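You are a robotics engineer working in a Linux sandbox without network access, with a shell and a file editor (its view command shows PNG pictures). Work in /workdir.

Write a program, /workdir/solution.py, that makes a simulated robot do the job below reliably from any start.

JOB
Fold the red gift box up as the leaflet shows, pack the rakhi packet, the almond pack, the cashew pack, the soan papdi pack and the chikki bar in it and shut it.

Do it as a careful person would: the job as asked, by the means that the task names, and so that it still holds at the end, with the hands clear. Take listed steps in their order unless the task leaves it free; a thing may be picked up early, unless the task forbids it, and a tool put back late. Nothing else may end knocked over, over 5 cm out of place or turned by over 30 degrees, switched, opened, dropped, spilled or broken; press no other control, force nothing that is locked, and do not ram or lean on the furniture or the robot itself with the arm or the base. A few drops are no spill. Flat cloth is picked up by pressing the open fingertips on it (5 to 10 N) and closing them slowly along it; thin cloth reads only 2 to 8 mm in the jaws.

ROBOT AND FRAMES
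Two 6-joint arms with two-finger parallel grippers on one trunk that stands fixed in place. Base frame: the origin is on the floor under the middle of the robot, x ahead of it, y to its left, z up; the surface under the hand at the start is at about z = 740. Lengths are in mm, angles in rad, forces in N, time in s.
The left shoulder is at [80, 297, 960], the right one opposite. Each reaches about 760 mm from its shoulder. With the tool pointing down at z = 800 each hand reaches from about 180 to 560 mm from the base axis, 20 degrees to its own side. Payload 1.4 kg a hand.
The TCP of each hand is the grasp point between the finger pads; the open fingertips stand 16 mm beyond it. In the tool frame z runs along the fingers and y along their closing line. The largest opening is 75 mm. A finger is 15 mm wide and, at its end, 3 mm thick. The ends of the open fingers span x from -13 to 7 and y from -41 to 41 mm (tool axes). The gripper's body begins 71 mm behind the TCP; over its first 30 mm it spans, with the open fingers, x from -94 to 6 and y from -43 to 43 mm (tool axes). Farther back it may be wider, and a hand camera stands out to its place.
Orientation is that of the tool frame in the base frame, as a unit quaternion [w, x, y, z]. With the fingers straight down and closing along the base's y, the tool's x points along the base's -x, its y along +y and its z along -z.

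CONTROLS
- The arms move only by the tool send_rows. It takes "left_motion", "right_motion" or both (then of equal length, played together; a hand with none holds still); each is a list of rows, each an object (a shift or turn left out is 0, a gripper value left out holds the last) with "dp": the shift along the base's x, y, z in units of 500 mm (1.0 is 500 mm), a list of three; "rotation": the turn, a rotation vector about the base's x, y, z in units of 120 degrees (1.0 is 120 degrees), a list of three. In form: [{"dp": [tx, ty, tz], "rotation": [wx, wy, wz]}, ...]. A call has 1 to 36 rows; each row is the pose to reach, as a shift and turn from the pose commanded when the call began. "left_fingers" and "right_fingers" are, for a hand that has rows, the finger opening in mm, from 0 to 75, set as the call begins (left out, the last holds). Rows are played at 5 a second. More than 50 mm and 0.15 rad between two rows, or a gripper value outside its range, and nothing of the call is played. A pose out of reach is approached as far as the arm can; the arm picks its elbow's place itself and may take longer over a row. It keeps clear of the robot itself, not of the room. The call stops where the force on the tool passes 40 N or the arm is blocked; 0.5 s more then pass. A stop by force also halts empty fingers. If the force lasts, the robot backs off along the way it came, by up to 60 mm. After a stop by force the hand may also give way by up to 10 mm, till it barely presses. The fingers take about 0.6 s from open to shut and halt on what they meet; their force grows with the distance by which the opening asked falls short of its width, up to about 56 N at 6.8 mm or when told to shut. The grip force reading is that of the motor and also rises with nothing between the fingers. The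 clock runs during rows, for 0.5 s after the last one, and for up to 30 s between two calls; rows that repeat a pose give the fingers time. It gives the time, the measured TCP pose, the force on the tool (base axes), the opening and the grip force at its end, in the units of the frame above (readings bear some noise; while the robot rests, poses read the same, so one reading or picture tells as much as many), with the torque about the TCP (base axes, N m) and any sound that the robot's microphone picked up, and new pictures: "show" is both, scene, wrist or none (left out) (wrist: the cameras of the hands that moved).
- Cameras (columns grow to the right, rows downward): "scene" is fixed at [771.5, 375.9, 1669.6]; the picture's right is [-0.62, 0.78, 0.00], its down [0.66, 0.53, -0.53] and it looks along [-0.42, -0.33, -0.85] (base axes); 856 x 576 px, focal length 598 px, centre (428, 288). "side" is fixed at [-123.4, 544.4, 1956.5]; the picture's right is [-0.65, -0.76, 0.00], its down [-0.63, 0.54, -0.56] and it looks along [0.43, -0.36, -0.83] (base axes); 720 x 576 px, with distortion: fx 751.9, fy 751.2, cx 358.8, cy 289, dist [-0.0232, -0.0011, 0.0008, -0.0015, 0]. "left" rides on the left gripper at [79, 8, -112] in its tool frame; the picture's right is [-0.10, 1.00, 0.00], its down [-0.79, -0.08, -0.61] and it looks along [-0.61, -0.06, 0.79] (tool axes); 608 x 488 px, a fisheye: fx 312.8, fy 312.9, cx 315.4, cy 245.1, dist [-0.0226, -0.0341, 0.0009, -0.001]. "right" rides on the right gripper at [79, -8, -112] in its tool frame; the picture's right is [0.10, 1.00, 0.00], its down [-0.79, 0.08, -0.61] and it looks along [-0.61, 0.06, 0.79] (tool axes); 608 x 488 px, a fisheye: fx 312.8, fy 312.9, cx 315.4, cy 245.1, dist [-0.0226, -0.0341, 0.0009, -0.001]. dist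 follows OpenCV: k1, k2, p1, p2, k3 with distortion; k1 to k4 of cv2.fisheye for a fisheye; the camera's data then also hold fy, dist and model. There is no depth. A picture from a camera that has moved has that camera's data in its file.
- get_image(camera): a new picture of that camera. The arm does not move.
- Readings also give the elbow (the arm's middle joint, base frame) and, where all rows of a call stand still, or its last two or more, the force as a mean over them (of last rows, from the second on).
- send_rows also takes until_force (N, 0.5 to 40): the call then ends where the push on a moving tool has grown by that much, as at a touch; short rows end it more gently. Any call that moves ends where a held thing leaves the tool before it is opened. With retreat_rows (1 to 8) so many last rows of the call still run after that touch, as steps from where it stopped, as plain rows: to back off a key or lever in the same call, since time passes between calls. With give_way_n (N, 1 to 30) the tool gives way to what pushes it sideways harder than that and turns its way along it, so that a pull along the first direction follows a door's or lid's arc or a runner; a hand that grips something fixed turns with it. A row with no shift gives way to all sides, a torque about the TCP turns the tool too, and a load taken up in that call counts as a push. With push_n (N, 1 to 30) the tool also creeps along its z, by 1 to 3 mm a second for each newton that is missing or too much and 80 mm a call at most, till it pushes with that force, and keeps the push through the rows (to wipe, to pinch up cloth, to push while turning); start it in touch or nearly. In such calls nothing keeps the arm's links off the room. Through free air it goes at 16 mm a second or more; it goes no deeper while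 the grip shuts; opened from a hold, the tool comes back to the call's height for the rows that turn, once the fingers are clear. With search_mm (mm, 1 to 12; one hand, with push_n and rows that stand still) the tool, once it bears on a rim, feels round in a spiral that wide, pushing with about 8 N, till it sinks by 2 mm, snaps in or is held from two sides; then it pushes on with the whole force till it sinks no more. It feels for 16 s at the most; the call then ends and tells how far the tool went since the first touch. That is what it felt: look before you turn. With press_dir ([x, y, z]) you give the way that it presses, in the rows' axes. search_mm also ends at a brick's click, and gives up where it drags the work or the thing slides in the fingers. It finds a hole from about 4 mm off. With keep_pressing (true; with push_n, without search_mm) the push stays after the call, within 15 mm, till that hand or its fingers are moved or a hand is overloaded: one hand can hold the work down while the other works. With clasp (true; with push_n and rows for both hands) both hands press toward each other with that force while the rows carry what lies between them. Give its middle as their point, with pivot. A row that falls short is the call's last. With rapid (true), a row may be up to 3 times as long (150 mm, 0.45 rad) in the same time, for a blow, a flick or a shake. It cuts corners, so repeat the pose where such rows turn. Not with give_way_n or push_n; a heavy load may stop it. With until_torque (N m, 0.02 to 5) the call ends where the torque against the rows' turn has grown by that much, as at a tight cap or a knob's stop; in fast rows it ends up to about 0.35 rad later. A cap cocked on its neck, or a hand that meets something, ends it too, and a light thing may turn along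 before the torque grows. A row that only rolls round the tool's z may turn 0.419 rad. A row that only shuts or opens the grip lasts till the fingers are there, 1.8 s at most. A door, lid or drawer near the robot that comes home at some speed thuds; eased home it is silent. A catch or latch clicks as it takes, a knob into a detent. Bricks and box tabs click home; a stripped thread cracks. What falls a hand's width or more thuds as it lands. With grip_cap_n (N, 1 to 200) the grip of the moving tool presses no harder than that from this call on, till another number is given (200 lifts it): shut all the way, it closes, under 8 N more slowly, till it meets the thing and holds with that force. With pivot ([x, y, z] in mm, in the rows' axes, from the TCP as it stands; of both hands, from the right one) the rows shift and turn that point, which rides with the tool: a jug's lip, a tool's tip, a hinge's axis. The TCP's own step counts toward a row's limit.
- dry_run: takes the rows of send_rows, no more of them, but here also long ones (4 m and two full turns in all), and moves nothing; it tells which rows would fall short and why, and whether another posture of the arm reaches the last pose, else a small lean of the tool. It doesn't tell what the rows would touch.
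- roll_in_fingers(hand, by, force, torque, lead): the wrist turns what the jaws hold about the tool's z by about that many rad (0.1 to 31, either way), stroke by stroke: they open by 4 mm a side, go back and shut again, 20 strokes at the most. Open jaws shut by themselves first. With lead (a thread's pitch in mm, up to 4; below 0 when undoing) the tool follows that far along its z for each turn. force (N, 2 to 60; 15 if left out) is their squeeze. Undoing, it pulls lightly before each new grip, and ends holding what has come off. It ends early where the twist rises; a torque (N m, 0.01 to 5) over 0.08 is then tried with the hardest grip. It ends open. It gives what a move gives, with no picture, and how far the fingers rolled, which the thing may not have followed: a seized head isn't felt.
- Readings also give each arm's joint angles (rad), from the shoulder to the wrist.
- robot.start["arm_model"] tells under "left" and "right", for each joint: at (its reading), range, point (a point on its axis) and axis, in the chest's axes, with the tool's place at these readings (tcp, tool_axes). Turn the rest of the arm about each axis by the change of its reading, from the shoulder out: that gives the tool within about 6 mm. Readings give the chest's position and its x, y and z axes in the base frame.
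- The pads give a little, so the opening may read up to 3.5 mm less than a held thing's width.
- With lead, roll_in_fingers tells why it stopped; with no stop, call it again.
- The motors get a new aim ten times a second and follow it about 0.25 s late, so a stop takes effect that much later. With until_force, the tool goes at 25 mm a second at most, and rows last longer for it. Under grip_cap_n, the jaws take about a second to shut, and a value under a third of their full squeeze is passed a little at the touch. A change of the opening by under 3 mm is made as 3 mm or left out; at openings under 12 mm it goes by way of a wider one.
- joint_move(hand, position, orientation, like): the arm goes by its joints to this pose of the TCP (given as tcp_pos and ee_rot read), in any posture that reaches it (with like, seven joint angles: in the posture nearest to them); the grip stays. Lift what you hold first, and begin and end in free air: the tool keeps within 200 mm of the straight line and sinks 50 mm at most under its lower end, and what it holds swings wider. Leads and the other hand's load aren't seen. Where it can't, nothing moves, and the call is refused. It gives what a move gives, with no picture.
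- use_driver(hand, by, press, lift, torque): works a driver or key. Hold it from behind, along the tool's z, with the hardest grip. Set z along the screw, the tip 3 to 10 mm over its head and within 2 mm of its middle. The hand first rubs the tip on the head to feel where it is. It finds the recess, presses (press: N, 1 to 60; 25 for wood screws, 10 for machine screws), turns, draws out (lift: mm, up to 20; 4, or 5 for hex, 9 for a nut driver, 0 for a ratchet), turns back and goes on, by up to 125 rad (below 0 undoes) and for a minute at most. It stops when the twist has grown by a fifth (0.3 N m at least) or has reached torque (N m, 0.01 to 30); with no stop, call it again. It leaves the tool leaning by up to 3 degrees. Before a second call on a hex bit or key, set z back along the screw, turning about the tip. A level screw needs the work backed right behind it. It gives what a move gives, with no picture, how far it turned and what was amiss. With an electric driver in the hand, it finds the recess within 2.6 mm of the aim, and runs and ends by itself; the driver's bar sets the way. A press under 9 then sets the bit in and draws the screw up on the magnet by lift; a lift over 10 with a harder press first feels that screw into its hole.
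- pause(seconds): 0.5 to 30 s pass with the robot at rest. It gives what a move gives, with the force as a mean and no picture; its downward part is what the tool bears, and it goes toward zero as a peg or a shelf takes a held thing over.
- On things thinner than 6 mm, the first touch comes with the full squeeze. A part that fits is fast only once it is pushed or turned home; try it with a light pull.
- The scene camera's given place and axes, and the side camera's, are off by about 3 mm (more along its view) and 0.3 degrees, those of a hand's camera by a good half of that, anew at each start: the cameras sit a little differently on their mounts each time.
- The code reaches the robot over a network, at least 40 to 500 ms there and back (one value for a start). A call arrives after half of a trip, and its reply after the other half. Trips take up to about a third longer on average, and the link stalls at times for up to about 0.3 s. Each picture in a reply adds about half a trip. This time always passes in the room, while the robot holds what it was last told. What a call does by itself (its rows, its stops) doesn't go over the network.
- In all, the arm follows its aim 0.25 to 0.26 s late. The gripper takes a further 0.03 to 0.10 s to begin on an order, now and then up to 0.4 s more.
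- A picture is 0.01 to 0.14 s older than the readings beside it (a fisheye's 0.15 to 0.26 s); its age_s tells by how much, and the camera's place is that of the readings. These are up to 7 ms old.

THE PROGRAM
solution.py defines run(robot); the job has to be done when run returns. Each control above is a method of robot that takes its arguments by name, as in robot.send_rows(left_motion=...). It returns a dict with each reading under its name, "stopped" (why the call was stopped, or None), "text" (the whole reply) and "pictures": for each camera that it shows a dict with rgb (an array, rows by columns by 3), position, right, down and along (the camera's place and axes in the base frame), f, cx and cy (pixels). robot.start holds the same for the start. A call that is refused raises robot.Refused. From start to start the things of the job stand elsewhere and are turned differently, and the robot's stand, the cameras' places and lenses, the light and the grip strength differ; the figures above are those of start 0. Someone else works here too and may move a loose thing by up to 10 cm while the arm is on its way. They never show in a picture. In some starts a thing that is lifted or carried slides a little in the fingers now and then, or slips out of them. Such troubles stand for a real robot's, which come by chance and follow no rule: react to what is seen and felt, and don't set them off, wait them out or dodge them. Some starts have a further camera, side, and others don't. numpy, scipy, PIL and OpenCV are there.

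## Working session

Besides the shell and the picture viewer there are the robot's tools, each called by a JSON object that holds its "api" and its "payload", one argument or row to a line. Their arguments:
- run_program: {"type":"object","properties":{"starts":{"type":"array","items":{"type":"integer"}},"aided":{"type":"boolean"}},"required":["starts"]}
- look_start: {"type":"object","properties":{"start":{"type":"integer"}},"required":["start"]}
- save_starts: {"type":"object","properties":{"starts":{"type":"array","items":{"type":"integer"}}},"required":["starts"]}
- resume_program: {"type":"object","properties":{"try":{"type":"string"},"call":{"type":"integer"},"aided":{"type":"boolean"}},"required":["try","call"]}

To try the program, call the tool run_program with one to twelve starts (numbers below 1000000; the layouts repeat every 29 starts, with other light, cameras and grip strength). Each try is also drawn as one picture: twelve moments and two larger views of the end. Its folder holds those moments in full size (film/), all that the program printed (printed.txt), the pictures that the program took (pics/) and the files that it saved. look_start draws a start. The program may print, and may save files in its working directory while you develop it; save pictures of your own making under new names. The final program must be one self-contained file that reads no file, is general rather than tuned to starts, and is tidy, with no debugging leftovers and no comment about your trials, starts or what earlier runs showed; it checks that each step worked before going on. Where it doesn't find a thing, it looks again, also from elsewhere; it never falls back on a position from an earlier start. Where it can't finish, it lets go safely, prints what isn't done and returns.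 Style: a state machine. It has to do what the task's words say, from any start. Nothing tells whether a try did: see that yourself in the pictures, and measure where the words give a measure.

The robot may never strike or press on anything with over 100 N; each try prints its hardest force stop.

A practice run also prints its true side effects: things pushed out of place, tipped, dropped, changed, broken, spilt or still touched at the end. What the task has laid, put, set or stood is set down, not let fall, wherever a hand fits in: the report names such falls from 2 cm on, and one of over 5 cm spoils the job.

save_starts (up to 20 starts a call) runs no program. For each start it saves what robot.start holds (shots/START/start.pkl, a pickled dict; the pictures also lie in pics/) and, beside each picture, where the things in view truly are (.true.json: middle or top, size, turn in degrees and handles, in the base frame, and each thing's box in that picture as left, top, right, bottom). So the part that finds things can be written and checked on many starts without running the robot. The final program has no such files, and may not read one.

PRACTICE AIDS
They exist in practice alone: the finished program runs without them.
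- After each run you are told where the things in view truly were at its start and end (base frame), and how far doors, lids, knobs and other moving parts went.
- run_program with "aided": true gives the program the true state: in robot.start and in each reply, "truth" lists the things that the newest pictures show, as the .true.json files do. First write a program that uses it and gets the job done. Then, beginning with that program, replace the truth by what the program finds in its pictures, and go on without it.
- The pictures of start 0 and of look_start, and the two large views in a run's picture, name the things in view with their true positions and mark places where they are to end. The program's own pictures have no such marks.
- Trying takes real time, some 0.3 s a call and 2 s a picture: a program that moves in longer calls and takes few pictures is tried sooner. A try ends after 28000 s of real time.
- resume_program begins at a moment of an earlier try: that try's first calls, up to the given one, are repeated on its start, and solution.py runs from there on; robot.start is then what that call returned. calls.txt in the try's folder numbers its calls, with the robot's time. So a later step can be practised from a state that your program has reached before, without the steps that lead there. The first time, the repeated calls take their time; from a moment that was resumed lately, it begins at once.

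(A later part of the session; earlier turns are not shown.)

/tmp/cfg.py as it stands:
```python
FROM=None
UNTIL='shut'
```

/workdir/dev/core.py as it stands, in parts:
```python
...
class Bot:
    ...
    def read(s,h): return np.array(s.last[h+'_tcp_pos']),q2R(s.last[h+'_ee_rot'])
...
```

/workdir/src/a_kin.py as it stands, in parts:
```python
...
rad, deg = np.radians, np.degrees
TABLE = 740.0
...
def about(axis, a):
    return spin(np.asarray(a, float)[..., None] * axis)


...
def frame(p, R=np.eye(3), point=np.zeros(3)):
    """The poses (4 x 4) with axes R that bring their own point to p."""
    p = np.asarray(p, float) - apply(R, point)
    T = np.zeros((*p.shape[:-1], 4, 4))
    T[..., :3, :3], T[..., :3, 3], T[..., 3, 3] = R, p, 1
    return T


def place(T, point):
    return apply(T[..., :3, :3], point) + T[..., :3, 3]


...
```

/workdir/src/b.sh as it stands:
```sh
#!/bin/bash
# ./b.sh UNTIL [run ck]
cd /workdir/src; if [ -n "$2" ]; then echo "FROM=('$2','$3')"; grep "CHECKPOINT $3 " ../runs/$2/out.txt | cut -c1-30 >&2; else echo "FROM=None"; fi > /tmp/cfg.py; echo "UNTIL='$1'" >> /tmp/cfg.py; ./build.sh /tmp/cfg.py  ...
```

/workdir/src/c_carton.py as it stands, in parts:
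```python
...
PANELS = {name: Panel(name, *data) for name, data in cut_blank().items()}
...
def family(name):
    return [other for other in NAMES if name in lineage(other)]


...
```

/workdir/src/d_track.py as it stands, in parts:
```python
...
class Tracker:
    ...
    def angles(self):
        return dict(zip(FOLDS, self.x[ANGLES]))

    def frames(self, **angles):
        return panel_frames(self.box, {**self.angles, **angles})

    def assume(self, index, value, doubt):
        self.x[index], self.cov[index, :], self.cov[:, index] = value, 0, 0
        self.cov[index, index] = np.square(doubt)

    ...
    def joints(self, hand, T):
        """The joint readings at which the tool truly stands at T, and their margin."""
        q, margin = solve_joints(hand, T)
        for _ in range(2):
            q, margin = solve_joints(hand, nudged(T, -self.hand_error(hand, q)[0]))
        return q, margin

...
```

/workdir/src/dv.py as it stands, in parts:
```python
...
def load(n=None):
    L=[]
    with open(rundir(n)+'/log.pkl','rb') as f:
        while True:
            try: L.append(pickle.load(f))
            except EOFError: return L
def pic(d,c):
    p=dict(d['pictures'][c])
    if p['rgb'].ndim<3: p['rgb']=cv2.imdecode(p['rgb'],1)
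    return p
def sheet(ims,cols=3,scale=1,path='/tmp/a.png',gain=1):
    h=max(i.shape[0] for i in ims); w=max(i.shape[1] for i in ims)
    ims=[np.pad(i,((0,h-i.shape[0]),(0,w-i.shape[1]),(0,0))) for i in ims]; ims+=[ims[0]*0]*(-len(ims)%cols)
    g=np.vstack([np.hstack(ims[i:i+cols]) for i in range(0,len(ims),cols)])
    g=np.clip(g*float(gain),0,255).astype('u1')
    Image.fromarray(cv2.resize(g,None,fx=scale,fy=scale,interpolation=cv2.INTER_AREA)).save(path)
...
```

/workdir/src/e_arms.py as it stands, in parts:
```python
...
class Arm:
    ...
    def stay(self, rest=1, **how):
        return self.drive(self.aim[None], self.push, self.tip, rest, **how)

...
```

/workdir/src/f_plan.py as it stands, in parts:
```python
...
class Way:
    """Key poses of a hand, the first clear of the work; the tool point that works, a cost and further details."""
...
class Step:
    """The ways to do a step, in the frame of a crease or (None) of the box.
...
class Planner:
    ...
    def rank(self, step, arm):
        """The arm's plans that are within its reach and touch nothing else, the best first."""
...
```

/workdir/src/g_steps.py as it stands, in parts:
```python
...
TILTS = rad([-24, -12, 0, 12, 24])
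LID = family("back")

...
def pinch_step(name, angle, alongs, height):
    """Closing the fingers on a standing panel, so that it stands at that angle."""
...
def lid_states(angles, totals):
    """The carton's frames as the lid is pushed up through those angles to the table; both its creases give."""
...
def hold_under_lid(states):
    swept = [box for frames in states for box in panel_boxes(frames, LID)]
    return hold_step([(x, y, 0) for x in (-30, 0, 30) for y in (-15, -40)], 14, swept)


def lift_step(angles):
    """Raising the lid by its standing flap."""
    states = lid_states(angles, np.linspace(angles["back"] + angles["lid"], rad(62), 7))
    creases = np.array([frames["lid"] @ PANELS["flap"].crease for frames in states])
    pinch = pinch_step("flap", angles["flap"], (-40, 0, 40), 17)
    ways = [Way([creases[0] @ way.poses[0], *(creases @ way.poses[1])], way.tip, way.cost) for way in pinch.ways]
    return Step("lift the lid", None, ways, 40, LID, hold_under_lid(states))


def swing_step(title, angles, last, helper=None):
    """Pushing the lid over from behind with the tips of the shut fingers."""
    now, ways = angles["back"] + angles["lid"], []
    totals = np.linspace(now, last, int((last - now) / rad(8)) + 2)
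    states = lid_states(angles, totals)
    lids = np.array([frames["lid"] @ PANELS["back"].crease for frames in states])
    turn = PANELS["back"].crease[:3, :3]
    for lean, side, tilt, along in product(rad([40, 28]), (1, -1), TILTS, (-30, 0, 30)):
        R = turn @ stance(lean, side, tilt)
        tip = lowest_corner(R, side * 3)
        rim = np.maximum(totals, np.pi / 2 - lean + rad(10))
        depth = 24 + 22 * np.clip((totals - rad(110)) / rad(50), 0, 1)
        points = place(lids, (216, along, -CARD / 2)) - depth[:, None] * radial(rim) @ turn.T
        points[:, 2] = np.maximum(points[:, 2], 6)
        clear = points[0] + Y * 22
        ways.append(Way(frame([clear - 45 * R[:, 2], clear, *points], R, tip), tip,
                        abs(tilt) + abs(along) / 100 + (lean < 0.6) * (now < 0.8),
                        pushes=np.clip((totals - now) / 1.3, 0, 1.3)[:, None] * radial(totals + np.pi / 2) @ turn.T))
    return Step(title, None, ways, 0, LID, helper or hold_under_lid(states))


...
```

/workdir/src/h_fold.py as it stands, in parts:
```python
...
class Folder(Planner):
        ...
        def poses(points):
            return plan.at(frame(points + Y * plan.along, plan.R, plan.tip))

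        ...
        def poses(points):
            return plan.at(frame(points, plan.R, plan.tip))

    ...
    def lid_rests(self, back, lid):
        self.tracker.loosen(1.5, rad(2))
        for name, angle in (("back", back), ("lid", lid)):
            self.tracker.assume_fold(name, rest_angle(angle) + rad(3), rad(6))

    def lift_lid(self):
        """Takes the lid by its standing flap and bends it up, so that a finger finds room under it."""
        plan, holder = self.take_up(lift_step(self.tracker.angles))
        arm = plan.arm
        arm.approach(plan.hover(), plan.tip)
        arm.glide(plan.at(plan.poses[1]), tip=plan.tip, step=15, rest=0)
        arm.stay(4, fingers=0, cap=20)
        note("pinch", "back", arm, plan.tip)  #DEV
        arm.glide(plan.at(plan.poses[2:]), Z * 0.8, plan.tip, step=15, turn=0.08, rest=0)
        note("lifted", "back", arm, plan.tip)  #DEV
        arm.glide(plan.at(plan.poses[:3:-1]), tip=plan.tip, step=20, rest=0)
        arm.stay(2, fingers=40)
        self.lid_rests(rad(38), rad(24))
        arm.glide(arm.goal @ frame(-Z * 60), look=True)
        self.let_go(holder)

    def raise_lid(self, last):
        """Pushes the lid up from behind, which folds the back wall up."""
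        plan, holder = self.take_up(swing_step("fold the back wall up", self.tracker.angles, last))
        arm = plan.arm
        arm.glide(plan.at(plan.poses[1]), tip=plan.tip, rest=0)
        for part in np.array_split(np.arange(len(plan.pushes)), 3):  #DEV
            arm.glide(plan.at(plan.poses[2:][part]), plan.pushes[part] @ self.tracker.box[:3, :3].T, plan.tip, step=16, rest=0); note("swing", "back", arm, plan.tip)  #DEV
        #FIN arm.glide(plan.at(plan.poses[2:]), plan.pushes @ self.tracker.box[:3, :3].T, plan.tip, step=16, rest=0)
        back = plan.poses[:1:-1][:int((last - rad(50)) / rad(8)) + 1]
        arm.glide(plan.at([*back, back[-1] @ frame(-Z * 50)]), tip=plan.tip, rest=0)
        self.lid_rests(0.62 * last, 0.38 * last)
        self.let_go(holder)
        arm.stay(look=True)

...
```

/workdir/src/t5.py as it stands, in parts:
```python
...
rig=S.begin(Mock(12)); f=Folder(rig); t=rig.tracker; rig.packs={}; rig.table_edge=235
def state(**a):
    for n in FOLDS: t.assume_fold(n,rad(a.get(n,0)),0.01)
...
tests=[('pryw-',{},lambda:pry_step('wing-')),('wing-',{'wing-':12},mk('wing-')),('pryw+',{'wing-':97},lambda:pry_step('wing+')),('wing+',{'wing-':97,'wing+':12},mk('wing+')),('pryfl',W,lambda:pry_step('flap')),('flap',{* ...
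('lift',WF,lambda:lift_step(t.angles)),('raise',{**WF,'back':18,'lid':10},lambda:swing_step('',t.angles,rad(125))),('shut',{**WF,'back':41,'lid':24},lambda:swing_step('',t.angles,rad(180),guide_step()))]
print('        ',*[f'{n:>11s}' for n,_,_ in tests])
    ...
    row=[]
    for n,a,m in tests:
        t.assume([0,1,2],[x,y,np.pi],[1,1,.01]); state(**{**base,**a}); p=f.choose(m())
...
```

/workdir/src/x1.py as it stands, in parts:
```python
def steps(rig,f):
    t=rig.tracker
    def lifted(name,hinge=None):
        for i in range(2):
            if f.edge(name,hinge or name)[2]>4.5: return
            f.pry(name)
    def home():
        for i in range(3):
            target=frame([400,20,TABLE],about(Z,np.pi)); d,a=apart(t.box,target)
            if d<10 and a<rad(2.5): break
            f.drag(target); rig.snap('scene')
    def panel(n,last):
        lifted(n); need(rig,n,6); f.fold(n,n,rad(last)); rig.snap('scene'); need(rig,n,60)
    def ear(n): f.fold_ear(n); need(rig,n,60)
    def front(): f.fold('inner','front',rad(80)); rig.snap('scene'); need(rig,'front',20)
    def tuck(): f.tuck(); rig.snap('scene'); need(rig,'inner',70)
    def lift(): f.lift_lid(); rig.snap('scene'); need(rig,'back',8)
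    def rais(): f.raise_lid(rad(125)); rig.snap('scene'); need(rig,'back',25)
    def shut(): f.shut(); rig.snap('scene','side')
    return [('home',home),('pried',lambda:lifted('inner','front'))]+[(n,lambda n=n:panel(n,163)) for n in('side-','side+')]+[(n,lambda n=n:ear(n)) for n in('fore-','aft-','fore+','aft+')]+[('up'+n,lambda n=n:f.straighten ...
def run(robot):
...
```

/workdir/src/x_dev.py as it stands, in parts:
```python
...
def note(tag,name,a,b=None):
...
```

```bash
cd /workdir/src; sed -n '1,13p' t5.py > t6.py; cat >> t6.py <<'E'
for n,a,m in tests[6:8]:
  for x,y in((400,20),(400,100)):
    t.assume([0,1,2],[x,y,np.pi],[1,1,.01]); state(**{**base,**a}); s=m()
    for st in (s,s.helper):
      for arm in rig.arms:
        origin=rig.origin(st.crease); poses=origin@st.poses; q,margin=t.joints(arm.hand,poses); ok=margin.min(1)>.02
        swept=[(origin@T,h) for T,h in st.swept]
        room=arm.room(poses[ok],st.opening,st.touches,not st.touches,swept) if ok.any() else np.zeros((1,1))
        print(n,x,y,st.title,arm.hand,len(poses),ok.sum(),'best room',room[room.min(1).argmax()],len(f.rank(st,arm)))
E
python3 t6.py
```

```text
lift 400 20 lift the lid left 30 0 best room [0.] 0
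lift 400 20 lift the lid right 30 0 best room [0.] 0
lift 400 20 hold the card down left 432 246 best room [14. 14.] 115
lift 400 20 hold the card down right 432 184 best room [14. 14.] 88
lift 400 100 lift the lid left 30 3 best room [-11.8 -12.3  -5.2  -0.2   3.4  14.   14.   14. ] 0
lift 400 100 lift the lid right 30 0 best room [0.] 0
lift 400 100 hold the card down left 432 267 best room [14. 14.] 120
lift 400 100 hold the card down right 432 70 best room [14. 14.] 46
raise 400 20  left 60 0 best room [0.] 0
raise 400 20  right 60 23 best room [14. 14. 14. 14. 14. 14. 14. 14. 14. 14. 14. 14. 14. 14. 14. 14.] 23
raise 400 20 hold the card down left 432 246 best room [-4.5 -1.9] 0
raise 400 20 hold the card down right 432 184 best room [-8.5 -9.3] 0
raise 400 100  left 60 0 best room [0.] 0
raise 400 100  right 60 22 best room [14. 14. 14. 14. 14. 14. 14. 14. 14. 14. 14. 14. 14. 14. 14. 14.] 22
raise 400 100 hold the card down left 432 267 best room [-4.5 -1.9] 0
raise 400 100 hold the card down right 432 70 best room [-18.2 -14.8] 0
```

```bash
cd /workdir/src; python3 - <<'E'
s=open('g_steps.py').read()
a=s.index('def lift_step'); b=s.index('def swing_step')
s=s[:a]+'''def lift_step(angles):
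    """Raising the lid by one of its standing wings, which pivots a little between the fingers."""
    totals = np.linspace(angles["back"] + angles["lid"], LID_RAISED, 9)
    states, ways = lid_states(angles, totals), []
    for name, s in (("wing+", 1), ("wing-", -1)):
        creases = np.array([frames["lid"] @ PANELS[name].crease for frames in states])
        for way in pinch_step(name, angles[name], (s * 15,), 22).ways:
            poses = creases @ way.poses[1]
            slip = about(Y, -0.35 * (totals - totals[0]) * np.sign(poses[0, 0, 1]))
            poses = frame(place(poses, way.tip), poses[:, :3, :3] @ slip, way.tip)
            ways.append(Way([creases[0] @ way.poses[0], *poses], way.tip, abs(poses[0, 1, 2] + 0.25)))
    return Step("fold the back wall up", None, ways, 40, ["lid", "wing+", "wing-"], hold_under_lid(states))


'''+s[b:]
s=s.replace('LID = family("back")','LID, LID_RAISED = family("back"), rad(85)')
open('g_steps.py','w').write(s)
s=open('h_fold.py').read()
a=s.index('    def raise_lid'); b=s.index('    def shut')
s=s[:a]+s[b:]
s=s.replace('''Takes the lid by its standing flap and bends it up, so that a finger finds room under it.''','''Takes the lid by a standing wing and raises it, which bends the back wall up.''')
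s=s.replace('''plan.poses[:3:-1]), tip=plan.tip, step=20''','''plan.poses[:4:-1]), tip=plan.tip, step=20''').replace('self.lid_rests(rad(38), rad(24))','self.lid_rests(0.62 * LID_RAISED, 0.38 * LID_RAISED)').replace('''arm.stay(4, fingers=0, cap=20)
        note("pinch", "back"''','''arm.stay(4, fingers=0, cap=10)
        note("pinch", "back"''')
open('h_fold.py','w').write(s)
s=open('x1.py').read()
s=s.replace("def home():","def home(y=20):").replace("[400,20,TABLE]","[400,y,TABLE]").replace("('tuck',tuck)]","('tuck',tuck),('home2',lambda:home(90))]").replace("('raise',rais),","")
open('x1.py','w').write(s)
E
./b.sh shut; sed -i "s/('raise',{\*\*WF,'back':18,'lid':10},lambda:swing_step('',t.angles,rad(125))),//; s/'back':41,'lid':24/'back':26,'lid':15/; s/for n,a,m in tests:/for n,a,m in tests[6:]:/" t5.py; python3 t5.py | tail -10;  python3 mock.py 12; grep -v -e '   settle' -e '^[0-9]*   ' /tmp/m/out.txt | cut -c1-250 | tail -12
```

```text
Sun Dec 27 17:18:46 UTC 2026
380   20           -    r1.9/1.9
380   80           -    r1.9/1.9
380  140           -    r1.9/1.9
380  200           -    r1.7/1.9
380  260           -    r0.8/1.9
410   20           -    r1.9/1.9
410   80           -    r1.9/1.9
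410  140           -    r1.9/1.9
410  200           -    r1.7/1.9
410  260           -    r0.8/1.9
the hands cannot get there to fold the back wall up
cpu 10.224539041519165
146 predicted [400.  90.] 179.99997260412752
148 CHECKPOINT home2 front=90 top=90 inner=90 side+=90 fore+=90 aft+=87 side-=90 fore-=90 aft-=87 | truth 
148 t=302 PRY UP THE WING-  right score 0.93 at [-117.  258.   18.] z [-0.05, 0.0, -1.0] x [-0.0, -1.0, -0.0] 
159 t=323 FOLD THE WING-  right score 1.53 at [-116.  257.   25.] z [-0.17, 0.26, -0.95] x [0.0, 1.0, 0.3] | left score 0.73 at [ 35. 162.  20.] z [-0.09, -0.49, -0.87] x [0.2, 0.9, -0.5] gap 18
171 CHECKPOINT wing- front=90 top=90 inner=90 side+=90 fore+=90 aft+=87 side-=90 fore-=90 aft-=87 wing-=97 | truth 
171 t=350 PRY UP THE WING+  right score 1.34 at [117. 258.  18.] z [0.05, 0.0, -1.0] x [-0.0, -1.0, -0.0] 
183 t=377 FOLD THE WING+  right score 1.37 at [116. 262.  25.] z [0.15, 0.5, -0.85] x [-0.1, 0.9, 0.5] | left score 0.76 at [ -7. 166.  20.] z [0.24, -0.09, -0.97] x [-0.9, 0.3, -0.3] gap 41
195 CHECKPOINT wing+ front=90 top=90 inner=90 side+=90 fore+=90 aft+=87 wing+=97 side-=90 fore-=90 aft-=87 wing-=97 | truth 
195 t=407 PRY UP THE FLAP  right score 1.48 at [ 49. 323.  18.] z [0.0, 0.05, -1.0] x [-1.0, 0.0, 0.0] 
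207 t=432 FOLD THE FLAP  right score 1.97 at [ -0. 321.  24.] z [0.0, 0.17, -0.98] x [-1.0, 0.0, 0.0] | left score 1.03 at [ -2. 114.  20.] z [0.24, 0.09, -0.97] x [-0.9, -0.3, -0.3] gap 25
219 CHECKPOINT flap front=90 top=90 inner=90 flap=97 side+=90 fore+=90 aft+=87 wing+=97 side-=90 fore-=90 aft-=87 wing-=97 | truth 
219 TROUBLE the hands cannot get there to fold the back wall up
```

```bash
cd /workdir/src; sed -i 's/tests\[6:8\]/tests[6:7]/' t6.py; sed -i "s/        print(n,x,y/        print(margin[margin.min(1).argmax()]*100,poses[margin.min(1).argmax()][[1,-1],:3,2]*10); print(n,x,y/" t6.py; python3 t6.py
```

```text
[-26.7 -19.9   9.4  40.9  74.3  97.8  89.   79.4  69.2  58.6] [[-1.1 -4.1 -9.1]
 [-1.2 -9.8 -1.9]]
lift 400 20 fold the back wall up left 20 0 best room [0.] 0
[ 69.1  69.1  78.7  77.6  65.6  52.8  39.   24.    7.4 -11.7] [[-1.1  4.1 -9.1]
 [-0.7 -5.1 -8.5]]
lift 400 20 fold the back wall up right 20 0 best room [0.] 0
[124.3 119.7] [[ 2.5 -4.3 -8.7]
 [ 2.5 -4.3 -8.7]]
lift 400 20 hold the card down left 432 246 best room [14. 14.] 89
[127.6 127.7] [[ 3.8  3.2 -8.7]
 [ 3.8  3.2 -8.7]]
lift 400 20 hold the card down right 432 184 best room [14. 14.] 71
[ 39.6  47.4  74.7 103.6 100.   90.1  79.2  67.   53.7  39.6] [[-1.1 -4.1 -9.1]
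 [-1.2 -9.8 -1.9]]
lift 400 100 fold the back wall up left 20 1 best room [ 7.6  6.4 13.9 14.  14.  14.  14.  14.  14.  14. ] 1
[ 85.6  79.1  88.9  78.8  62.6  45.6  27.2   6.5 -20.1 -54.1] [[-1.1  4.1 -9.1]
 [-0.7 -5.1 -8.5]]
lift 400 100 fold the back wall up right 20 0 best room [0.] 0
[110.5 111.4] [[ 0.9 -4.9 -8.7]
 [ 0.9 -4.9 -8.7]]
lift 400 100 hold the card down left 432 267 best room [14. 14.] 95
[88.3 96.1] [[ 2.5  4.3 -8.7]
 [ 2.5  4.3 -8.7]]
lift 400 100 hold the card down right 432 70 best room [14. 14.] 32
```

```bash
cd /workdir/src; python3 - <<'E'
s=open('g_steps.py').read()
s=s.replace("-0.35 * (totals","-0.5 * (totals").replace('rad(85)','rad(75)')
s=s.replace("""            ways.append(Way([creases[0] @ way.poses[0], *poses], way.tip, abs(poses[0, 1, 2] + 0.25)))""","""            if poses[0, 1, 0] > 0:  # the fingers' broad side faces away from the flap
                ways.append(Way([creases[0] @ way.poses[0], *poses], way.tip, abs(poses[0, 1, 2] + 0.2)))""")
open('g_steps.py','w').write(s)
E
./b.sh shut; python3 t5.py | tail -10;  python3 mock.py 12; grep -v -e '   settle' -e '^[0-9]*   ' /tmp/m/out.txt | cut -c1-250 | tail -4
```

```text
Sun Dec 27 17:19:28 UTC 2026
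380   20    r1.7/0.6    r1.9/1.9
380   80    r1.1/0.7    r1.9/1.9
380  140           -    r1.9/1.9
380  200           -    r1.7/1.9
380  260           -    r0.8/1.9
410   20    r1.6/0.6    r1.9/1.9
410   80    r1.1/0.7    r1.9/1.9
410  140           -    r1.9/1.9
410  200           -    r1.7/1.9
410  260           -    r0.8/1.9
cpu 11.115285634994507
219 t=457 FOLD THE BACK WALL UP  right score 1.00 at [ 92. 252.  40.] z [-0.11, 0.41, -0.91] x [-0.1, -0.9, -0.4] | left score 0.59 at [-30. -43.  20.] z [-0.09, -0.49, -0.87] x [0.2, 0.9, -0.5] gap 27
231 CHECKPOINT lift front=90 top=90 inner=90 back=23 lid=13 flap=97 side+=90 fore+=90 aft+=87 wing+=97 side-=90 fore-=90 aft-=87 wing-=97 | truth 
231 t=482 SHUT THE LID  right score 1.90 at [ -0. 291. 105.] z [0.0, 0.64, -0.77] x [-1.0, 0.0, 0.0] | left score 1.89 at [  -0. -101.   64.] z [-0.0, -0.5, -0.87] x [-1.0, 0.0, 0.0] gap 49
247 CHECKPOINT shut front=90 top=90 inner=90 back=90 lid=90 flap=90 side+=90 fore+=90 aft+=87 wing+=90 side-=90 fore-=90 aft-=87 wing-=90 | truth 
```

{"api": "run_program", "payload": {
  "starts": [12,6],
  "aided": true
}}

```text
start 12: the program ran to its end; ended at 272 s after 122 calls; force stops 1, the hardest at 40 N; side effects: none; picture: runs/026_start12/film.png
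truly, at the start (base frame, mm): red gift box middle [408.0, 62.0, 742.0], turned -170.0 degrees; rakhi packet middle [321.0, 450.0, 748.0], turned -17.0 degrees; red gift box inside top [408.0, 61.0, 743.0], turned -170.0 degrees; almond pack middle [437.0, 437.0, 750.0], turned -163.0 degrees; cashew pack middle [535.0, 453.0, 750.0], turned -93.0 degrees; soan papdi pack middle [339.0, 312.0, 750.0], turned -61.0 degrees; chikki bar middle [442.0, -360.0, 748.0], turned -114.0 degrees; red gift box inner wall middle [377.0, 232.0, 742.0], turned to 0.0 degrees (shut 90.0, open 0.0); red gift box right lid wing middle [333.0, -180.0, 742.0], turned to 0.0 degrees (shut 90.0, open 0.0); red gift box lid flap middle [466.0, -257.0, 742.0], turned to -0.0 degrees (shut 90.0, open 0.0); red gift box wall top middle [382.0, 203.0, 742.0], turned to -0.0 degrees (shut 90.0, open 0.0); red gift box front wall middle [387.0, 174.0, 742.0], turned to -0.0 degrees (shut 90.0, open 0.0); red gift box right front ear middle [262.0, 150.0, 742.0], turned to -0.0 degrees (shut 90.0, open 0.0); red gift box lid middle [448.0, -155.0, 741.0], turned to 0.1 degrees (shut 90.0, open 0.0); red gift box left front ear middle [513.0, 196.0, 742.0], turned to -0.0 degrees (shut 90.0, open 0.0); red gift box right back ear middle [302.0, -72.0, 742.0], turned to -0.0 degrees (shut 90.0, open 0.0)
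truly, at the end (base frame, mm): red gift box middle [397.0, 37.0, 742.0], turned -171.0 degrees; rakhi packet middle [321.0, 450.0, 748.0], turned -17.0 degrees; red gift box inside top [397.0, 35.0, 743.0], turned -171.0 degrees; almond pack middle [437.0, 437.0, 750.0], turned -163.0 degrees; cashew pack middle [535.0, 453.0, 750.0], turned -93.0 degrees; soan papdi pack middle [339.0, 312.0, 750.0], turned -61.0 degrees; chikki bar middle [442.0, -360.0, 748.0], turned -114.0 degrees; red gift box front wall middle [379.0, 149.0, 741.0], turned to 0.0 degrees (shut 90.0, open 0.0); red gift box wall top middle [374.0, 178.0, 742.0], turned to 2.7 degrees (shut 90.0, open 0.0); red gift box right front ear middle [312.0, 107.0, 769.0], turned to 89.7 degrees (shut 90.0, open 0.0); red gift box inner wall middle [369.0, 207.0, 746.0], turned to 7.2 degrees (shut 90.0, open 0.0); red gift box left front ear middle [465.0, 135.0, 777.0], turned to 85.3 degrees (shut 90.0, open 0.0); red gift box right back ear middle [317.0, -90.0, 768.0], turned to 4.7 degrees (shut 90.0, open 0.0); red gift box back wall middle [415.0, -75.0, 742.0], turned to -0.1 degrees (shut 90.0, open 0.0); red gift box left back ear middle [493.0, -32.0, 777.0], turned to 89.7 degrees (shut 90.0, open 0.0); red gift box right side middle [296.0, 20.0, 768.0], turned to 88.3 degrees (shut 90.0, open 0.0)
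truly, parts that move: red gift box inner wall turns from 90 (shut) to 0 (open) degrees: 0 at the start, -0.1 to 27.2 on the way, 7.2 at the end; red gift box right lid wing turns from 90 (shut) to 0 (open) degrees: 0 at the start, 0 to 0.2 on the way, 0.2 at the end; red gift box lid flap turns from 90 (shut) to 0 (open) degrees: -0 at the start, -0 to -0 on the way, 0 at the end; red gift box wall top turns from 90 (shut) to 0 (open) degrees: -0 at the start, -0 to 14 on the way, 2.7 at the end; red gift box front wall turns from 90 (shut) to 0 (open) degrees: -0 at the start, -0.3 to 5.7 on the way, 0 at the end; red gift box right front ear turns from 90 (shut) to 0 (open) degrees: -0 at the start, -78.8 to 172 on the way, 89.7 at the end; red gift box lid turns from 90 (shut) to 0 (open) degrees: 0.1 at the start, -0.1 to 3.4 on the way, 1.4 at the end; red gift box left front ear turns from 90 (shut) to 0 (open) degrees: -0 at the start, -58.8 to 161 on the way, 85.3 at the end
dev guard aft+=4.7

start 6: the program ran to its end; ended at 131 s after 64 calls; force stops 0; side effects: gift right side is still touched; picture: runs/026_start6/film.png
truly, at the start (base frame, mm): red gift box middle [408.0, 64.0, 741.0], turned 173.0 degrees; rakhi packet middle [563.0, 271.0, 748.0], turned -96.0 degrees; red gift box inside top [408.0, 63.0, 743.0], turned 173.0 degrees; almond pack middle [342.0, 358.0, 750.0], turned 127.0 degrees; cashew pack middle [659.0, 236.0, 750.0], turned -14.0 degrees; soan papdi pack middle [455.0, 421.0, 750.0], turned 147.0 degrees; chikki bar middle [420.0, -424.0, 748.0], turned -81.0 degrees; red gift box right back ear middle [268.0, -33.0, 741.0], turned to 0.0 degrees (shut 90.0, open 0.0); red gift box right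 front ear middle [293.0, 191.0, 741.0], turned to -0.0 degrees (shut 90.0, open 0.0); red gift box wall top middle [424.0, 207.0, 741.0], turned to -0.0 degrees (shut 90.0, open 0.0); red gift box inner wall middle [427.0, 236.0, 741.0], turned to -0.0 degrees (shut 90.0, open 0.0); red gift box front wall middle [421.0, 177.0, 741.0], turned to -0.0 degrees (shut 90.0, open 0.0); red gift box right side middle [280.0, 79.0, 741.0], turned to 0.0 degrees (shut 90.0, open 0.0); red gift box right lid wing middle [265.0, -146.0, 741.0], turned to 0.0 degrees (shut 90.0, open 0.0); red gift box back wall middle [395.0, -48.0, 741.0], turned to -0.0 degrees (shut 90.0, open 0.0); red gift box lid middle [383.0, -155.0, 741.0], turned to 0.0 degrees (shut 90.0, open 0.0)
truly, at the end (base frame, mm): red gift box middle [404.0, 27.0, 741.0], turned 175.0 degrees; rakhi packet middle [563.0, 271.0, 748.0], turned -96.0 degrees; red gift box inside top [404.0, 25.0, 743.0], turned 175.0 degrees; almond pack middle [342.0, 358.0, 750.0], turned 127.0 degrees; cashew pack middle [659.0, 236.0, 750.0], turned -14.0 degrees; soan papdi pack middle [455.0, 421.0, 750.0], turned 147.0 degrees; chikki bar middle [420.0, -424.0, 748.0], turned -81.0 degrees; red gift box right front ear middle [287.0, 150.0, 742.0], turned to 0.7 degrees (shut 90.0, open 0.0); red gift box right side middle [277.0, 38.0, 742.0], turned to 0.1 degrees (shut 90.0, open 0.0); red gift box front wall middle [414.0, 140.0, 742.0], turned to 0.1 degrees (shut 90.0, open 0.0); red gift box wall top middle [417.0, 170.0, 742.0], turned to 5.2 degrees (shut 90.0, open 0.0); red gift box inner wall middle [419.0, 199.0, 747.0], turned to 4.2 degrees (shut 90.0, open 0.0); red gift box right back ear middle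 [267.0, -74.0, 742.0], turned to 0.4 degrees (shut 90.0, open 0.0); red gift box lid flap middle [376.0, -296.0, 742.0], turned to 0.0 degrees (shut 90.0, open 0.0); red gift box back wall middle [394.0, -86.0, 742.0], turned to 0.0 degrees (shut 90.0, open 0.0); red gift box right lid wing middle [268.0, -187.0, 742.0], turned to 0.1 degrees (shut 90.0, open 0.0)
truly, parts that move: red gift box right back ear turns from 90 (shut) to 0 (open) degrees: 0 at the start, 0 to 0.4 on the way, 0.4 at the end; red gift box right front ear turns from 90 (shut) to 0 (open) degrees: -0 at the start, -0 to 0.7 on the way, 0.7 at the end; red gift box wall top turns from 90 (shut) to 0 (open) degrees: -0 at the start, -0 to 18.6 on the way, 5.2 at the end; red gift box inner wall turns from 90 (shut) to 0 (open) degrees: -0 at the start, -0.1 to 21 on the way, 4.2 at the end; red gift box front wall turns from 90 (shut) to 0 (open) degrees: -0 at the start, -0.2 to 0.7 on the way, 0.1 at the end; red gift box right side turns from 90 (shut) to 0 (open) degrees: 0 at the start, 0 to 0.3 on the way, 0.1 at the end; red gift box right lid wing turns from 90 (shut) to 0 (open) degrees: 0 at the start, 0 to 0.1 on the way, 0.1 at the end; red gift box back wall turns from 90 (shut) to 0 (open) degrees: -0 at the start, -0 to 0.3 on the way, 0 at the end
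the left arm was stopped on its way
```

```bash
cd /workdir/runs; cut -c1-230 026_start12/out.txt | grep -v '   settle'
```

```text
0 see scene 0.99 321 [-0.4 -0.1] 0.4 
0 see side 0.99 325 [-0.  0.] 0.5 
0 see left 0.97 279 [-0.2 -0. ] 0.5 
0 see right 0.97 206 [-0.3 -0.1] 0.5 
0 t=0 SLIDE THE CARTON  left score 1.39 at [-2. 33. 19.] z [0.09, -0.11, -0.99] x [-0.6, 0.8, -0.1] 
3   dragged [17.8 69.5  5.8] aim [19.1 73.6  3.4] w 74.6 g 0.0 F [-3. -7. 13.]  [396.0, 39.0] -170.0
4 predicted [403.   29.1] 179.95113437963067
5 see left 0.88 166 [ 2.5 -3.9] -0.8 
6 see scene 1.0 240 [ 0.3 -1.6] -0.4 
6 t=11 SLIDE THE CARTON  left score 1.46 at [-2. 33. 19.] z [0.09, -0.11, -0.99] x [-0.6, 0.8, -0.1] 
9   dragged [ 5.4 45.2  0.4] aim [ 2.7 51.6  3.4] w 74.9 g 0.0 F [-1. -5. 12.]  [396.0, 34.0] -171.0
10 predicted [398.7  26.5] -178.22497345477194
11 see left 0.97 164 [ 0.8 -2.9] -0.5 
12 see scene 1.0 240 [ 0.7 -2.3] -0.4 
12 t=20 SLIDE THE CARTON  left score 1.46 at [-2. 33. 19.] z [0.09, -0.11, -0.99] x [-0.6, 0.8, -0.1] 
15   dragged [ 4.3 38.2  0.3] aim [ 1.3 46.   3.4] w 74.9 g 0.0 F [-1. -4. 10.]  [396.0, 33.0] -171.0
16 predicted [399.5  27.5] -178.22411153300047
17 see left 0.96 165 [ 1.3 -2.2] -0.6 
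18 see scene 1.0 241 [ 1.1 -2. ] -0.5 
18 CHECKPOINT home  | truth 
18 t=29 PRY UP THE INNER  left score 1.53 at [  17. -170.   17.] z [0.01, -0.05, -1.0] x [-1.0, -0.1, 0.0] 
20 see left 0.92 162 [ 1.1 -1.9] -0.5 
21   land [58.5 17.5 -2.5] aim [57.9 18.  -1.4] w 71.0 g 0.1 F [-2. -1. 11.]  [396.0, 33.0] -171.0
24   nip [55.  19.7 -4.5] aim [53.1 17.8 -1.2] w 59.7 g 14.6 F [-2. -0. 25.]  [396.0, 35.0] -171.0
25   lean 15 [-6.3 19.3 -1.6] aim [-5.1 17.8  1.4] w 59.1 g 12.1 F [ 1. -1. 25.] top=7 inner=7 [396.0, 35.0] -171.0
26   lean 29 [-6.8 19.7 -1.6] aim [-5.1 17.8  1.4] w 57.4 g 10.4 F [ 1.  0. 25.] top=14 inner=14 [396.0, 35.0] -171.0
27   lean 44 [-5.8 19.9 -2.8] aim [-5.1 17.8  1.4] w 52.5 g 14.5 F [-1. -3. 24.] top=14 inner=27 [396.0, 35.0] -171.0
29 see left 0.93 127 [ 0.8 -2.1] -0.5 
29 CHECKPOINT pried top=3 inner=6 | truth top=3 inner=7
29 t=56 PRY UP THE SIDE-  left score -0.01 at [-125.  -57.   18.] z [-0.04, -0.01, -1.0] x [-0.1, 1.0, 0.0] 
31 see left 0.89 178 [ 0.6 -2.1] -0.6 
33   land [58.8 57.6 -3.7] aim [59.2 58.  -1.4] w 72.3 g 0.2 F [ 2. -2. 12.]  [396.0, 35.0] -171.0
36   nip [53.9 57.1 -7.8] aim [54.7 57.2 -1.2] w 61.1 g 16.0 F [ 1. -0. 27.]  [397.0, 35.0] -172.0
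37   lean 15 [-9.  57.4 -4.7] aim [-4.9 57.2  1.4] w 60.7 g 12.7 F [ 3. -2. 24.] side-=15 [397.0, 35.0] -172.0
38   lean 29 [-10.8  57.7  -5.4] aim [-4.9 57.2  1.4] w 58.7 g 11.0 F [ 2. -1. 25.] side-=29 [397.0, 35.0] -172.0
39   lean 32 [-13.3  58.2  -8.3] aim [-4.9 57.2  1.4] w 48.2 g 0.1 F [ 0. -0. 22.] side-=13 [395.0, 34.0] -171.0
41 see left 0.83 149 [1.3 0.2] -0.3 
41 t=85 FOLD THE SIDE-  left score 1.39 at [-130.  -61.   23.] z [-0.07, -0.52, -0.85] x [-0.2, 0.8, -0.5] | right score 1.07 at [36. 61. 19.] z [-0.18, 0.11, -0.98] x [-0.8, 0.5, 0.2] gap 42
45 see left 0.88 171 [1.6 0.3] -0.3 
48   hook [52.6 57.1 -1.6] aim [49.9 58.  -1.2] w 74.9 g 0.3 F [ 9. -0.  4.] side-=13 [395.0, 34.0] -171.0
49   sweep [ 5.4 57.4 40.8] aim [ 2.4 58.  40.6] w 74.9 g 0.1 F [ 6. -1.  1.] side-=80 [395.0, 34.0] -171.0
50   sweep [-45.4  59.1  12.4] aim [-38.6  58.   12.9] w 74.9 g 0.1 F [ 4.  2. 22.] side-=155 fore-=-54 aft-=-52 [395.0, 34.0] -171.0
51   more [-45.5  59.1  12. ] aim [-38.6  58.    9.9] w 74.9 g 0.1 F [ 4.  1. 23.] side-=155 fore-=-59 aft-=-53 [395.0, 34.0] -171.0
54 see left 0.91 196 [ 1.8 -0. ] -0.3 
55 see scene 0.94 196 [ 0.7 -1.2] -0.5 
55 CHECKPOINT side- top=4 inner=7 side-=86 fore-=-28 aft-=-25 | truth top=3 inner=7 side-=86 fore-=-28 aft-=-25
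55 t=115 PRY UP THE SIDE+  left score 0.61 at [125.   0.  18.] z [0.04, 0.01, -1.0] x [-0.1, 1.0, 0.0] 
58 see left 0.88 182 [ 0.5 -1.3] -0.5 
59   land [60.2 -0.3 -3.5] aim [59.2  0.  -1.4] w 71.9 g 0.1 F [-0.  1. 11.]  [395.0, 34.0] -171.0
62   nip [57.2 -2.6 -5.9] aim [54.4 -0.6 -1.2] w 60.7 g 16.2 F [ 0.  1. 26.]  [392.0, 34.0] -171.0
63   lean 15 [-4.3 -1.  -1.8] aim [-5.  -0.6  1.4] w 60.1 g 12.5 F [ 2.  0. 25.] side+=14 [392.0, 34.0] -171.0
64   lean 29 [-5.3 -1.5 -1.5] aim [-5.  -0.6  1.4] w 58.1 g 11.6 F [ 2. -0. 27.] side+=30 [392.0, 34.0] -171.0
65 STOP left stopped in row 7 (left hand): the force on the tool passed its limit at 40 N (the readings are from after the stop); the commanded pose is now the measured one []
67 see left 0.79 155 [ 1.6 -4.3] -0.3 
67 t=144 FOLD THE SIDE+  right score 1.31 at [129.  61.  25.] z [0.07, 0.52, -0.85] x [0.2, -0.8, -0.5] | left score 1.03 at [-36. -64.  20.] z [-0.18, -0.47, -0.87] x [0.3, 0.8, -0.5] gap 35
69 resync left [ 7.4 -1.2 -7.3]
73 see right 0.92 167 [ 1.3 -4. ] -0.4 
75   hook [60.7 67.  -5. ] aim [49.4 58.   0.9] w 74.9 g 0.2 F [7. 2. 2.] side+=16 [393.0, 34.0] -171.0
76   sweep [10.  62.1 40.7] aim [ 1.5 58.  40.7] w 74.9 g 0.3 F [8. 2. 3.] side+=75 [394.0, 34.0] -171.0
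77   sweep [-43.6  64.5   9.6] aim [-38.6  58.   12.9] w 74.9 g 0.1 F [ 7. -1. 21.] side+=161 fore+=-75 aft+=-75 [394.0, 34.0] -171.0
78   more [-43.9  64.3   8.8] aim [-38.6  58.    9.9] w 74.9 g 0.4 F [ 7. -1. 25.] side+=162 fore+=-79 aft+=-78 [394.0, 34.0] -171.0
81 see right 0.92 223 [ 0.5 -3.6] -0.4 
82 see scene 0.99 230 [ 0.1 -2.4] -0.5 
82 CHECKPOINT side+ top=3 inner=7 side+=87 fore+=-39 aft+=-38 side-=85 fore-=-28 aft-=-25 | truth top=3 inner=7 side+=88 fore+=-40 aft+=-39 side-=86 fore-=-28
82 t=178 FOLD THE EAR FORE-  left score 1.36 at [-105. -136.   31.] z [-0.21, -0.2, -0.96] x [-0.2, -1.0, 0.2] | right score 1.60 at [ 41. 171.  19.] z [-0.14, -0.16, -0.98] x [-0.6, -0.7, 0.2] gap 51
86 see left 0.96 136 [ 0.2 -2.3] -0.4 
88   sweep [ -34.7 -124.3   16.9] aim [ -33.2 -125.1   16.3] w 74.6 g 0.0 F [-3. -1. -0.] side-=85 fore-=56 [394.0, 34.0] -171.0
89   sweep [-54.4 -65.7  17.4] aim [-52.  -60.3  16.3] w 74.6 g 0.0 F [ 1. -2.  2.] side-=66 fore-=161 [395.0, 33.0] -172.0
92 see left 0.98 141 [-0.4 -1. ] 0.5 
92 CHECKPOINT fore- top=3 inner=8 side+=87 fore+=-39 aft+=-38 side-=71 fore-=85 aft-=-25 | truth top=3 inner=7 back=-2 aft+=-39 side-=72 fore-=86
92 t=205 FOLD THE EAR AFT-  right score 1.23 at [-97. 129.  29.] z [-0.22, 0.44, -0.87] x [-0.0, 0.9, 0.5] | left score 1.60 at [  39. -111.   20.] z [0.1, 0.24, -0.97] x [-0.4, -0.9, -0.3] gap 48
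96 see right 0.8 181 [ 0.8 -0.9] 0.4 aft-=-25/-19
99   sweep [-28.8 105.4  17.5] aim [-25.9 106.5  15.2] w 74.9 g 0.1 F [-3.  1. -1.] aft-=62 [394.0, 33.0] -172.0
100   sweep [-59.4  48.   18.1] aim [-54.   45.3  15.2] w 74.9 g 0.1 F [7. 3. 1.] side-=67 aft-=172 [394.0, 33.0] -172.0
103 see right 0.85 144 [ 0.7 -0.7] 0.4 
103 CHECKPOINT aft- top=3 inner=8 side+=87 fore+=-39 aft+=-39 side-=69 fore-=85 aft-=89 | truth top=3 inner=7 side+=88 fore+=-40 fore-=86 aft-=90
103 t=230 FOLD THE EAR FORE+  left score 1.05 at [ 103. -106.   31.] z [0.12, -0.27, -0.96] x [-0.2, -0.9, 0.2] | right score 1.59 at [ 41. 169.  19.] z [-0.18, 0.11, -0.98] x [-0.8, 0.5, 0.2] gap 84
107 see left 0.98 169 [ 1.5 -1. ] 0.4 
108   sweep [ 30.9 -97.7  16.4] aim [  30.5 -100.5   16.3] w 74.6 g 0.2 F [ 2. -2. -0.] fore+=58 [395.0, 33.0] -172.0
109   sweep [ 54.8 -34.8  14.8] aim [ 54.9 -32.7  16.3] w 74.6 g 0.1 F [-1. -3.  0.] side+=77 fore+=172 [394.0, 33.0] -172.0
112 see left 0.97 144 [ 1.4 -1.6] 0.4 
112 CHECKPOINT fore+ top=2 inner=7 side+=80 fore+=90 aft+=-39 side-=69 fore-=85 aft-=89 | truth top=3 inner=7 back=-2 fore+=90 aft+=-39 fore-=86
112 t=251 FOLD THE EAR AFT+  right score 1.51 at [103. 106.  31.] z [0.03, 0.29, -0.96] x [-0.5, 0.8, 0.2] | left score 1.55 at [   1. -109.   19.] z [-0.08, -0.19, -0.98] x [-0.4, -0.9, 0.2] gap 50
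116 see right 0.93 89 [ 0.6 -1.3] 0.4 
118   sweep [ 97.  100.6  39. ] aim [ 30.5 100.6  16.3] w 74.9 g 0.4 F [ 9.  8. 18.] side+=82 aft+=-39 [394.0, 34.0] -172.0
119   sweep [129.5  75.3  20.3] aim [54.9 32.7 16.3] w 74.9 g 0.1 F [ 7. 11. 15.] side+=51 aft+=-42 [394.0, 35.0] -172.0
122 see right 0.59 160 [-0.  -3.3] 0.1 side+=76/88 aft+=87/5
122 TROUBLE dev guard aft+=4.7
```

```bash
cd /workdir/runs; cut -c1-230 026_start6/out.txt | grep -v '   settle'
```

```text
0 see scene 0.91 300 [-0.3 -0.4] 0.3 
0 see side 0.98 238 [-0.4 -0.3] 0.3 
0 see left 0.97 282 [-0.9 -0.3] 0.3 
0 see right 0.97 279 [-0.6 -0.4] 0.3 
0 t=0 SLIDE THE CARTON  right score 1.40 at [-3. 32. 19.] z [0.11, -0.08, -0.99] x [-0.8, 0.6, -0.1] 
3   dragged [-4.6 73.9  3.8] aim [-5.4 75.8  3.4] w 74.5 g 0.2 F [-2. -7. 12.]  [404.0, 32.0] 175.0
4 predicted [399.2  25.9] 179.52567341628875
5 see right 0.97 190 [-0.7 -0.6] -0.0 
6 see scene 0.98 232 [-0.7 -1.6] -0.1 
6 t=10 SLIDE THE CARTON  right score 1.49 at [-3. 32. 19.] z [0.11, -0.08, -0.99] x [-0.8, 0.6, -0.1] 
9   dragged [-2.3 37.8  2. ] aim [-4.4 42.5  3.4] w 74.5 g 0.1 F [-1. -7. 10.]  [404.0, 31.0] 175.0
10 predicted [400.1  29.2] 179.200855459797
11 see right 0.97 187 [-1.4 -1. ] 0.1 
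12 see scene 0.97 233 [-1.3 -1. ] 0.1 
12 t=17 SLIDE THE CARTON  right score 1.49 at [-3. 32. 19.] z [0.11, -0.08, -0.99] x [-0.8, 0.6, -0.1] 
15   dragged [-2.5 36.   1.3] aim [-4.8 41.1  3.4] w 74.8 g 0.2 F [-0. -6. 11.]  [404.0, 29.0] 175.0
16 predicted [399.6  27.6] 179.25662726949278
17 see right 0.97 183 [-1.1 -1.6] 0.1 
18 see scene 0.98 232 [-1.4 -1.3] 0.2 
18 CHECKPOINT home  | truth 
18 t=25 PRY UP THE INNER  left score 1.44 at [  17. -170.   18.] z [-0.0, -0.04, -1.0] x [-1.0, 0.1, 0.0] 
21 see left 0.94 157 [-1.6 -1.2] 0.2 
23   land [58.2 18.5 -1.2] aim [57.9 17.9 -1.4] w 70.8 g 0.0 F [-1. -2. 12.]  [404.0, 29.0] 175.0
26   nip [52.4 22.1 -4.9] aim [52.4 18.7 -1.2] w 59.6 g 15.1 F [ 1. -3. 24.]  [404.0, 29.0] 175.0
27   lean 15 [-7.6 20.  -1.1] aim [-5.8 18.7  1.4] w 59.1 g 11.9 F [ 2. -2. 24.] top=7 inner=7 [403.0, 29.0] 175.0
28   lean 29 [-9.4 20.  -0.6] aim [-5.8 18.7  1.4] w 57.1 g 9.8 F [ 1. -2. 23.] top=14 inner=14 [403.0, 29.0] 175.0
29   lean 44 [-9.  19.7 -1.6] aim [-5.8 18.7  1.4] w 52.6 g 15.1 F [ 1.  1. 25.] top=19 inner=21 [403.0, 28.0] 175.0
31 see left 0.95 125 [1.5 0. ] 0.4 
31 CHECKPOINT pried top=4 inner=6 | truth top=5 inner=4
31 t=54 PRY UP THE SIDE-  left score 0.14 at [-125.  -58.   18.] z [-0.04, 0.0, -1.0] x [-0.1, -1.0, 0.0] 
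33 see left 0.9 105 [1.3 0.1] 0.3 
34   land [54.3 60.  -3.3] aim [59.2 58.  -1.4] w 72.5 g 0.1 F [-3.  0. 10.]  [403.0, 27.0] 175.0
37   nip [47.5 60.8 -9.8] aim [50.5 60.5 -1.3] w 61.6 g 16.2 F [ 4. -1. 26.]  [404.0, 28.0] 175.0
38   lean 15 [-17.   59.2  -4.4] aim [-9.3 60.5  1.4] w 60.8 g 12.2 F [ 5. -2. 21.] side-=15 [404.0, 28.0] 175.0
39   lean 22 [-20.4  60.   -3.6] aim [-9.3 60.5  1.4] w 50.4 g 0.1 F [ 2. -0. 17.] side-=8 [403.0, 28.0] 175.0
41 see left 1.0 105 [5.1 1.8] 0.9 
41 t=78 FOLD THE SIDE-  left score 0.89 at [-131.  -62.   23.] z [-0.19, -0.49, -0.85] x [0.0, -0.9, 0.5] | right score 1.12 at [36. 61. 19.] z [-0.19, 0.08, -0.98] x [-0.9, 0.4, 0.2] gap 50
45 see left 0.86 135 [4.5 1.3] 0.7 
46   hook [49.4 58.5  1.3] aim [51.5 58.  -1.3] w 74.8 g 2.1 F [8. 1. 3.] side-=8 [403.0, 28.0] 175.0
47   sweep [14.2 58.3 44.9] aim [ 6.  58.  40.2] w 75.0 g 1.9 F [ 7. -0.  0.] side-=66 [403.0, 28.0] 175.0
48   sweep [-44.   58.9  15.2] aim [-38.6  58.   12.8] w 74.8 g 0.7 F [ 6.  0. 21.] side-=146 fore-=-21 aft-=-25 [403.0, 28.0] 175.0
49   more [-44.1  58.7  15. ] aim [-38.6  58.    9.8] w 74.5 g 0.7 F [ 5.  1. 21.] side-=146 fore-=-21 aft-=-25 [403.0, 28.0] 175.0
52 see left 0.76 114 [3.1 1.5] 0.9 side-=93/81 fore-=-33/-8 aft-=-20/-10
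53 see scene 0.97 175 [-0.7  0.1] 0.4 
53 CHECKPOINT side- top=3 inner=6 side-=81 fore-=-8 aft-=-10 | truth top=5 inner=4 side-=81 fore-=-8 aft-=-10
53 t=105 PRY UP THE SIDE+  left score 1.11 at [125. -57.  18.] z [0.04, -0.0, -1.0] x [0.1, 1.0, 0.0] 
56 see left 0.97 161 [-1.  -0.4] 0.4 
57   land [ 61.1 -57.2  -0.5] aim [ 59.1 -58.   -1.5] w 74.2 g 0.1 F [-3.  1. 14.]  [403.0, 28.0] 175.0
59 STOP left None ["left hand out of reach, approached as far as the arm can: row 6 (row 6: the arm would meet the robot's body; short by 9.0 mm and 0.035 rad)"]
60   nip [ 62.9 -58.2  -2.8] aim [ 62.9 -58.2  -2.8] w 61.6 g 8.0 F [-2.  3. 22.]  [402.0, 28.0] 175.0
61 STOP left None ["left hand out of reach, approached as far as the arm can: row 1 (row 1: the arm would meet the robot's body; short by 14.0 mm and 0.052 rad)"]
63 see left 0.62 152 [-8.8 -0.3] 0.3 side+=-4/0
63 STOP left None ["left hand out of reach, approached as far as the arm can: row 1 (row 1: the arm would meet the robot's body; short by 23.0 mm and 0.017 rad)"]
63 t=129 PRY UP THE SIDE+  left score 1.41 at [125. -57.  18.] z [0.04, -0.0, -1.0] x [0.1, 1.0, 0.0] 
64 STOP left stopped in row 2 (left hand): the arm was blocked (hand on something outside); the commanded pose is now the measured one []
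64 TROUBLE the left arm was stopped on its way
```

```bash
cd /workdir/src; cat > /tmp/q.py <<'E'
from dv import *
L=load('26_6')
for d in L[56:]:
    print(d['n'],d['kw'],d['left_tcp_pos'],d['left_contact_force'],d['left_elbow'],d['left_joint angles'],[l for l in d['text'].split('\n') if 'reach' in l or 'stopped' in l])
L=load('26_12')
for d in L[113:]:
    print(d['n'],d['kw'],d['right_tcp_pos'],d['right_contact_force'],d['right_ft_torque'],d['right_elbow'],d['right_joint angles'])
sheet([pic(L[115],'right')['rgb'],pic(L[121],'right')['rgb']],2)
E
PYTHONPATH=. python3 /tmp/q.py; ls ../runs/026_start12/film; tail -12 ../runs/026_start6/calls.txt | cut -c1-250
```

```text
00_0s.png
01_12s.png
02_26s.png
03_52s.png
04_74s.png
05_94s.png
06_114s.png
07_134s.png
08_158s.png
09_200s.png
10_237s.png
11_272s.png
53 105.3 s get_image
54 107.8 s send_rows
55 113.3 s send_rows
56 114.5 s send_rows
57 116.7 s send_rows
58 118.1 s send_rows
59 119.9 s send_rows
60 125.9 s send_rows
61 127.2 s send_rows
62 128.5 s send_rows
63 129.3 s send_rows
64 130.5 s send_rowsTraceback (most recent call last):
  File "/tmp/q.py", line 1, in <module>
    from dv import *
  File "/workdir/src/dv.py", line 3, in <module>
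    from d_track import *
  File "/workdir/src/d_track.py", line 1, in <module>
    from c_carton import *  #DEV
    ^^^^^^^^^^^^^^^^^^^^^^
  File "/workdir/src/c_carton.py", line 1, in <module>
    from b_cam import *  #DEV
    ^^^^^^^^^^^^^^^^^^^
  File "/workdir/src/b_cam.py", line 1, in <module>
    from a_kin import *  #DEV
    ^^^^^^^^^^^^^^^^^^^
  File "/workdir/src/a_kin.py", line 5, in <module>
    import cv2
ModuleNotFoundError: No module named 'cv2'
```

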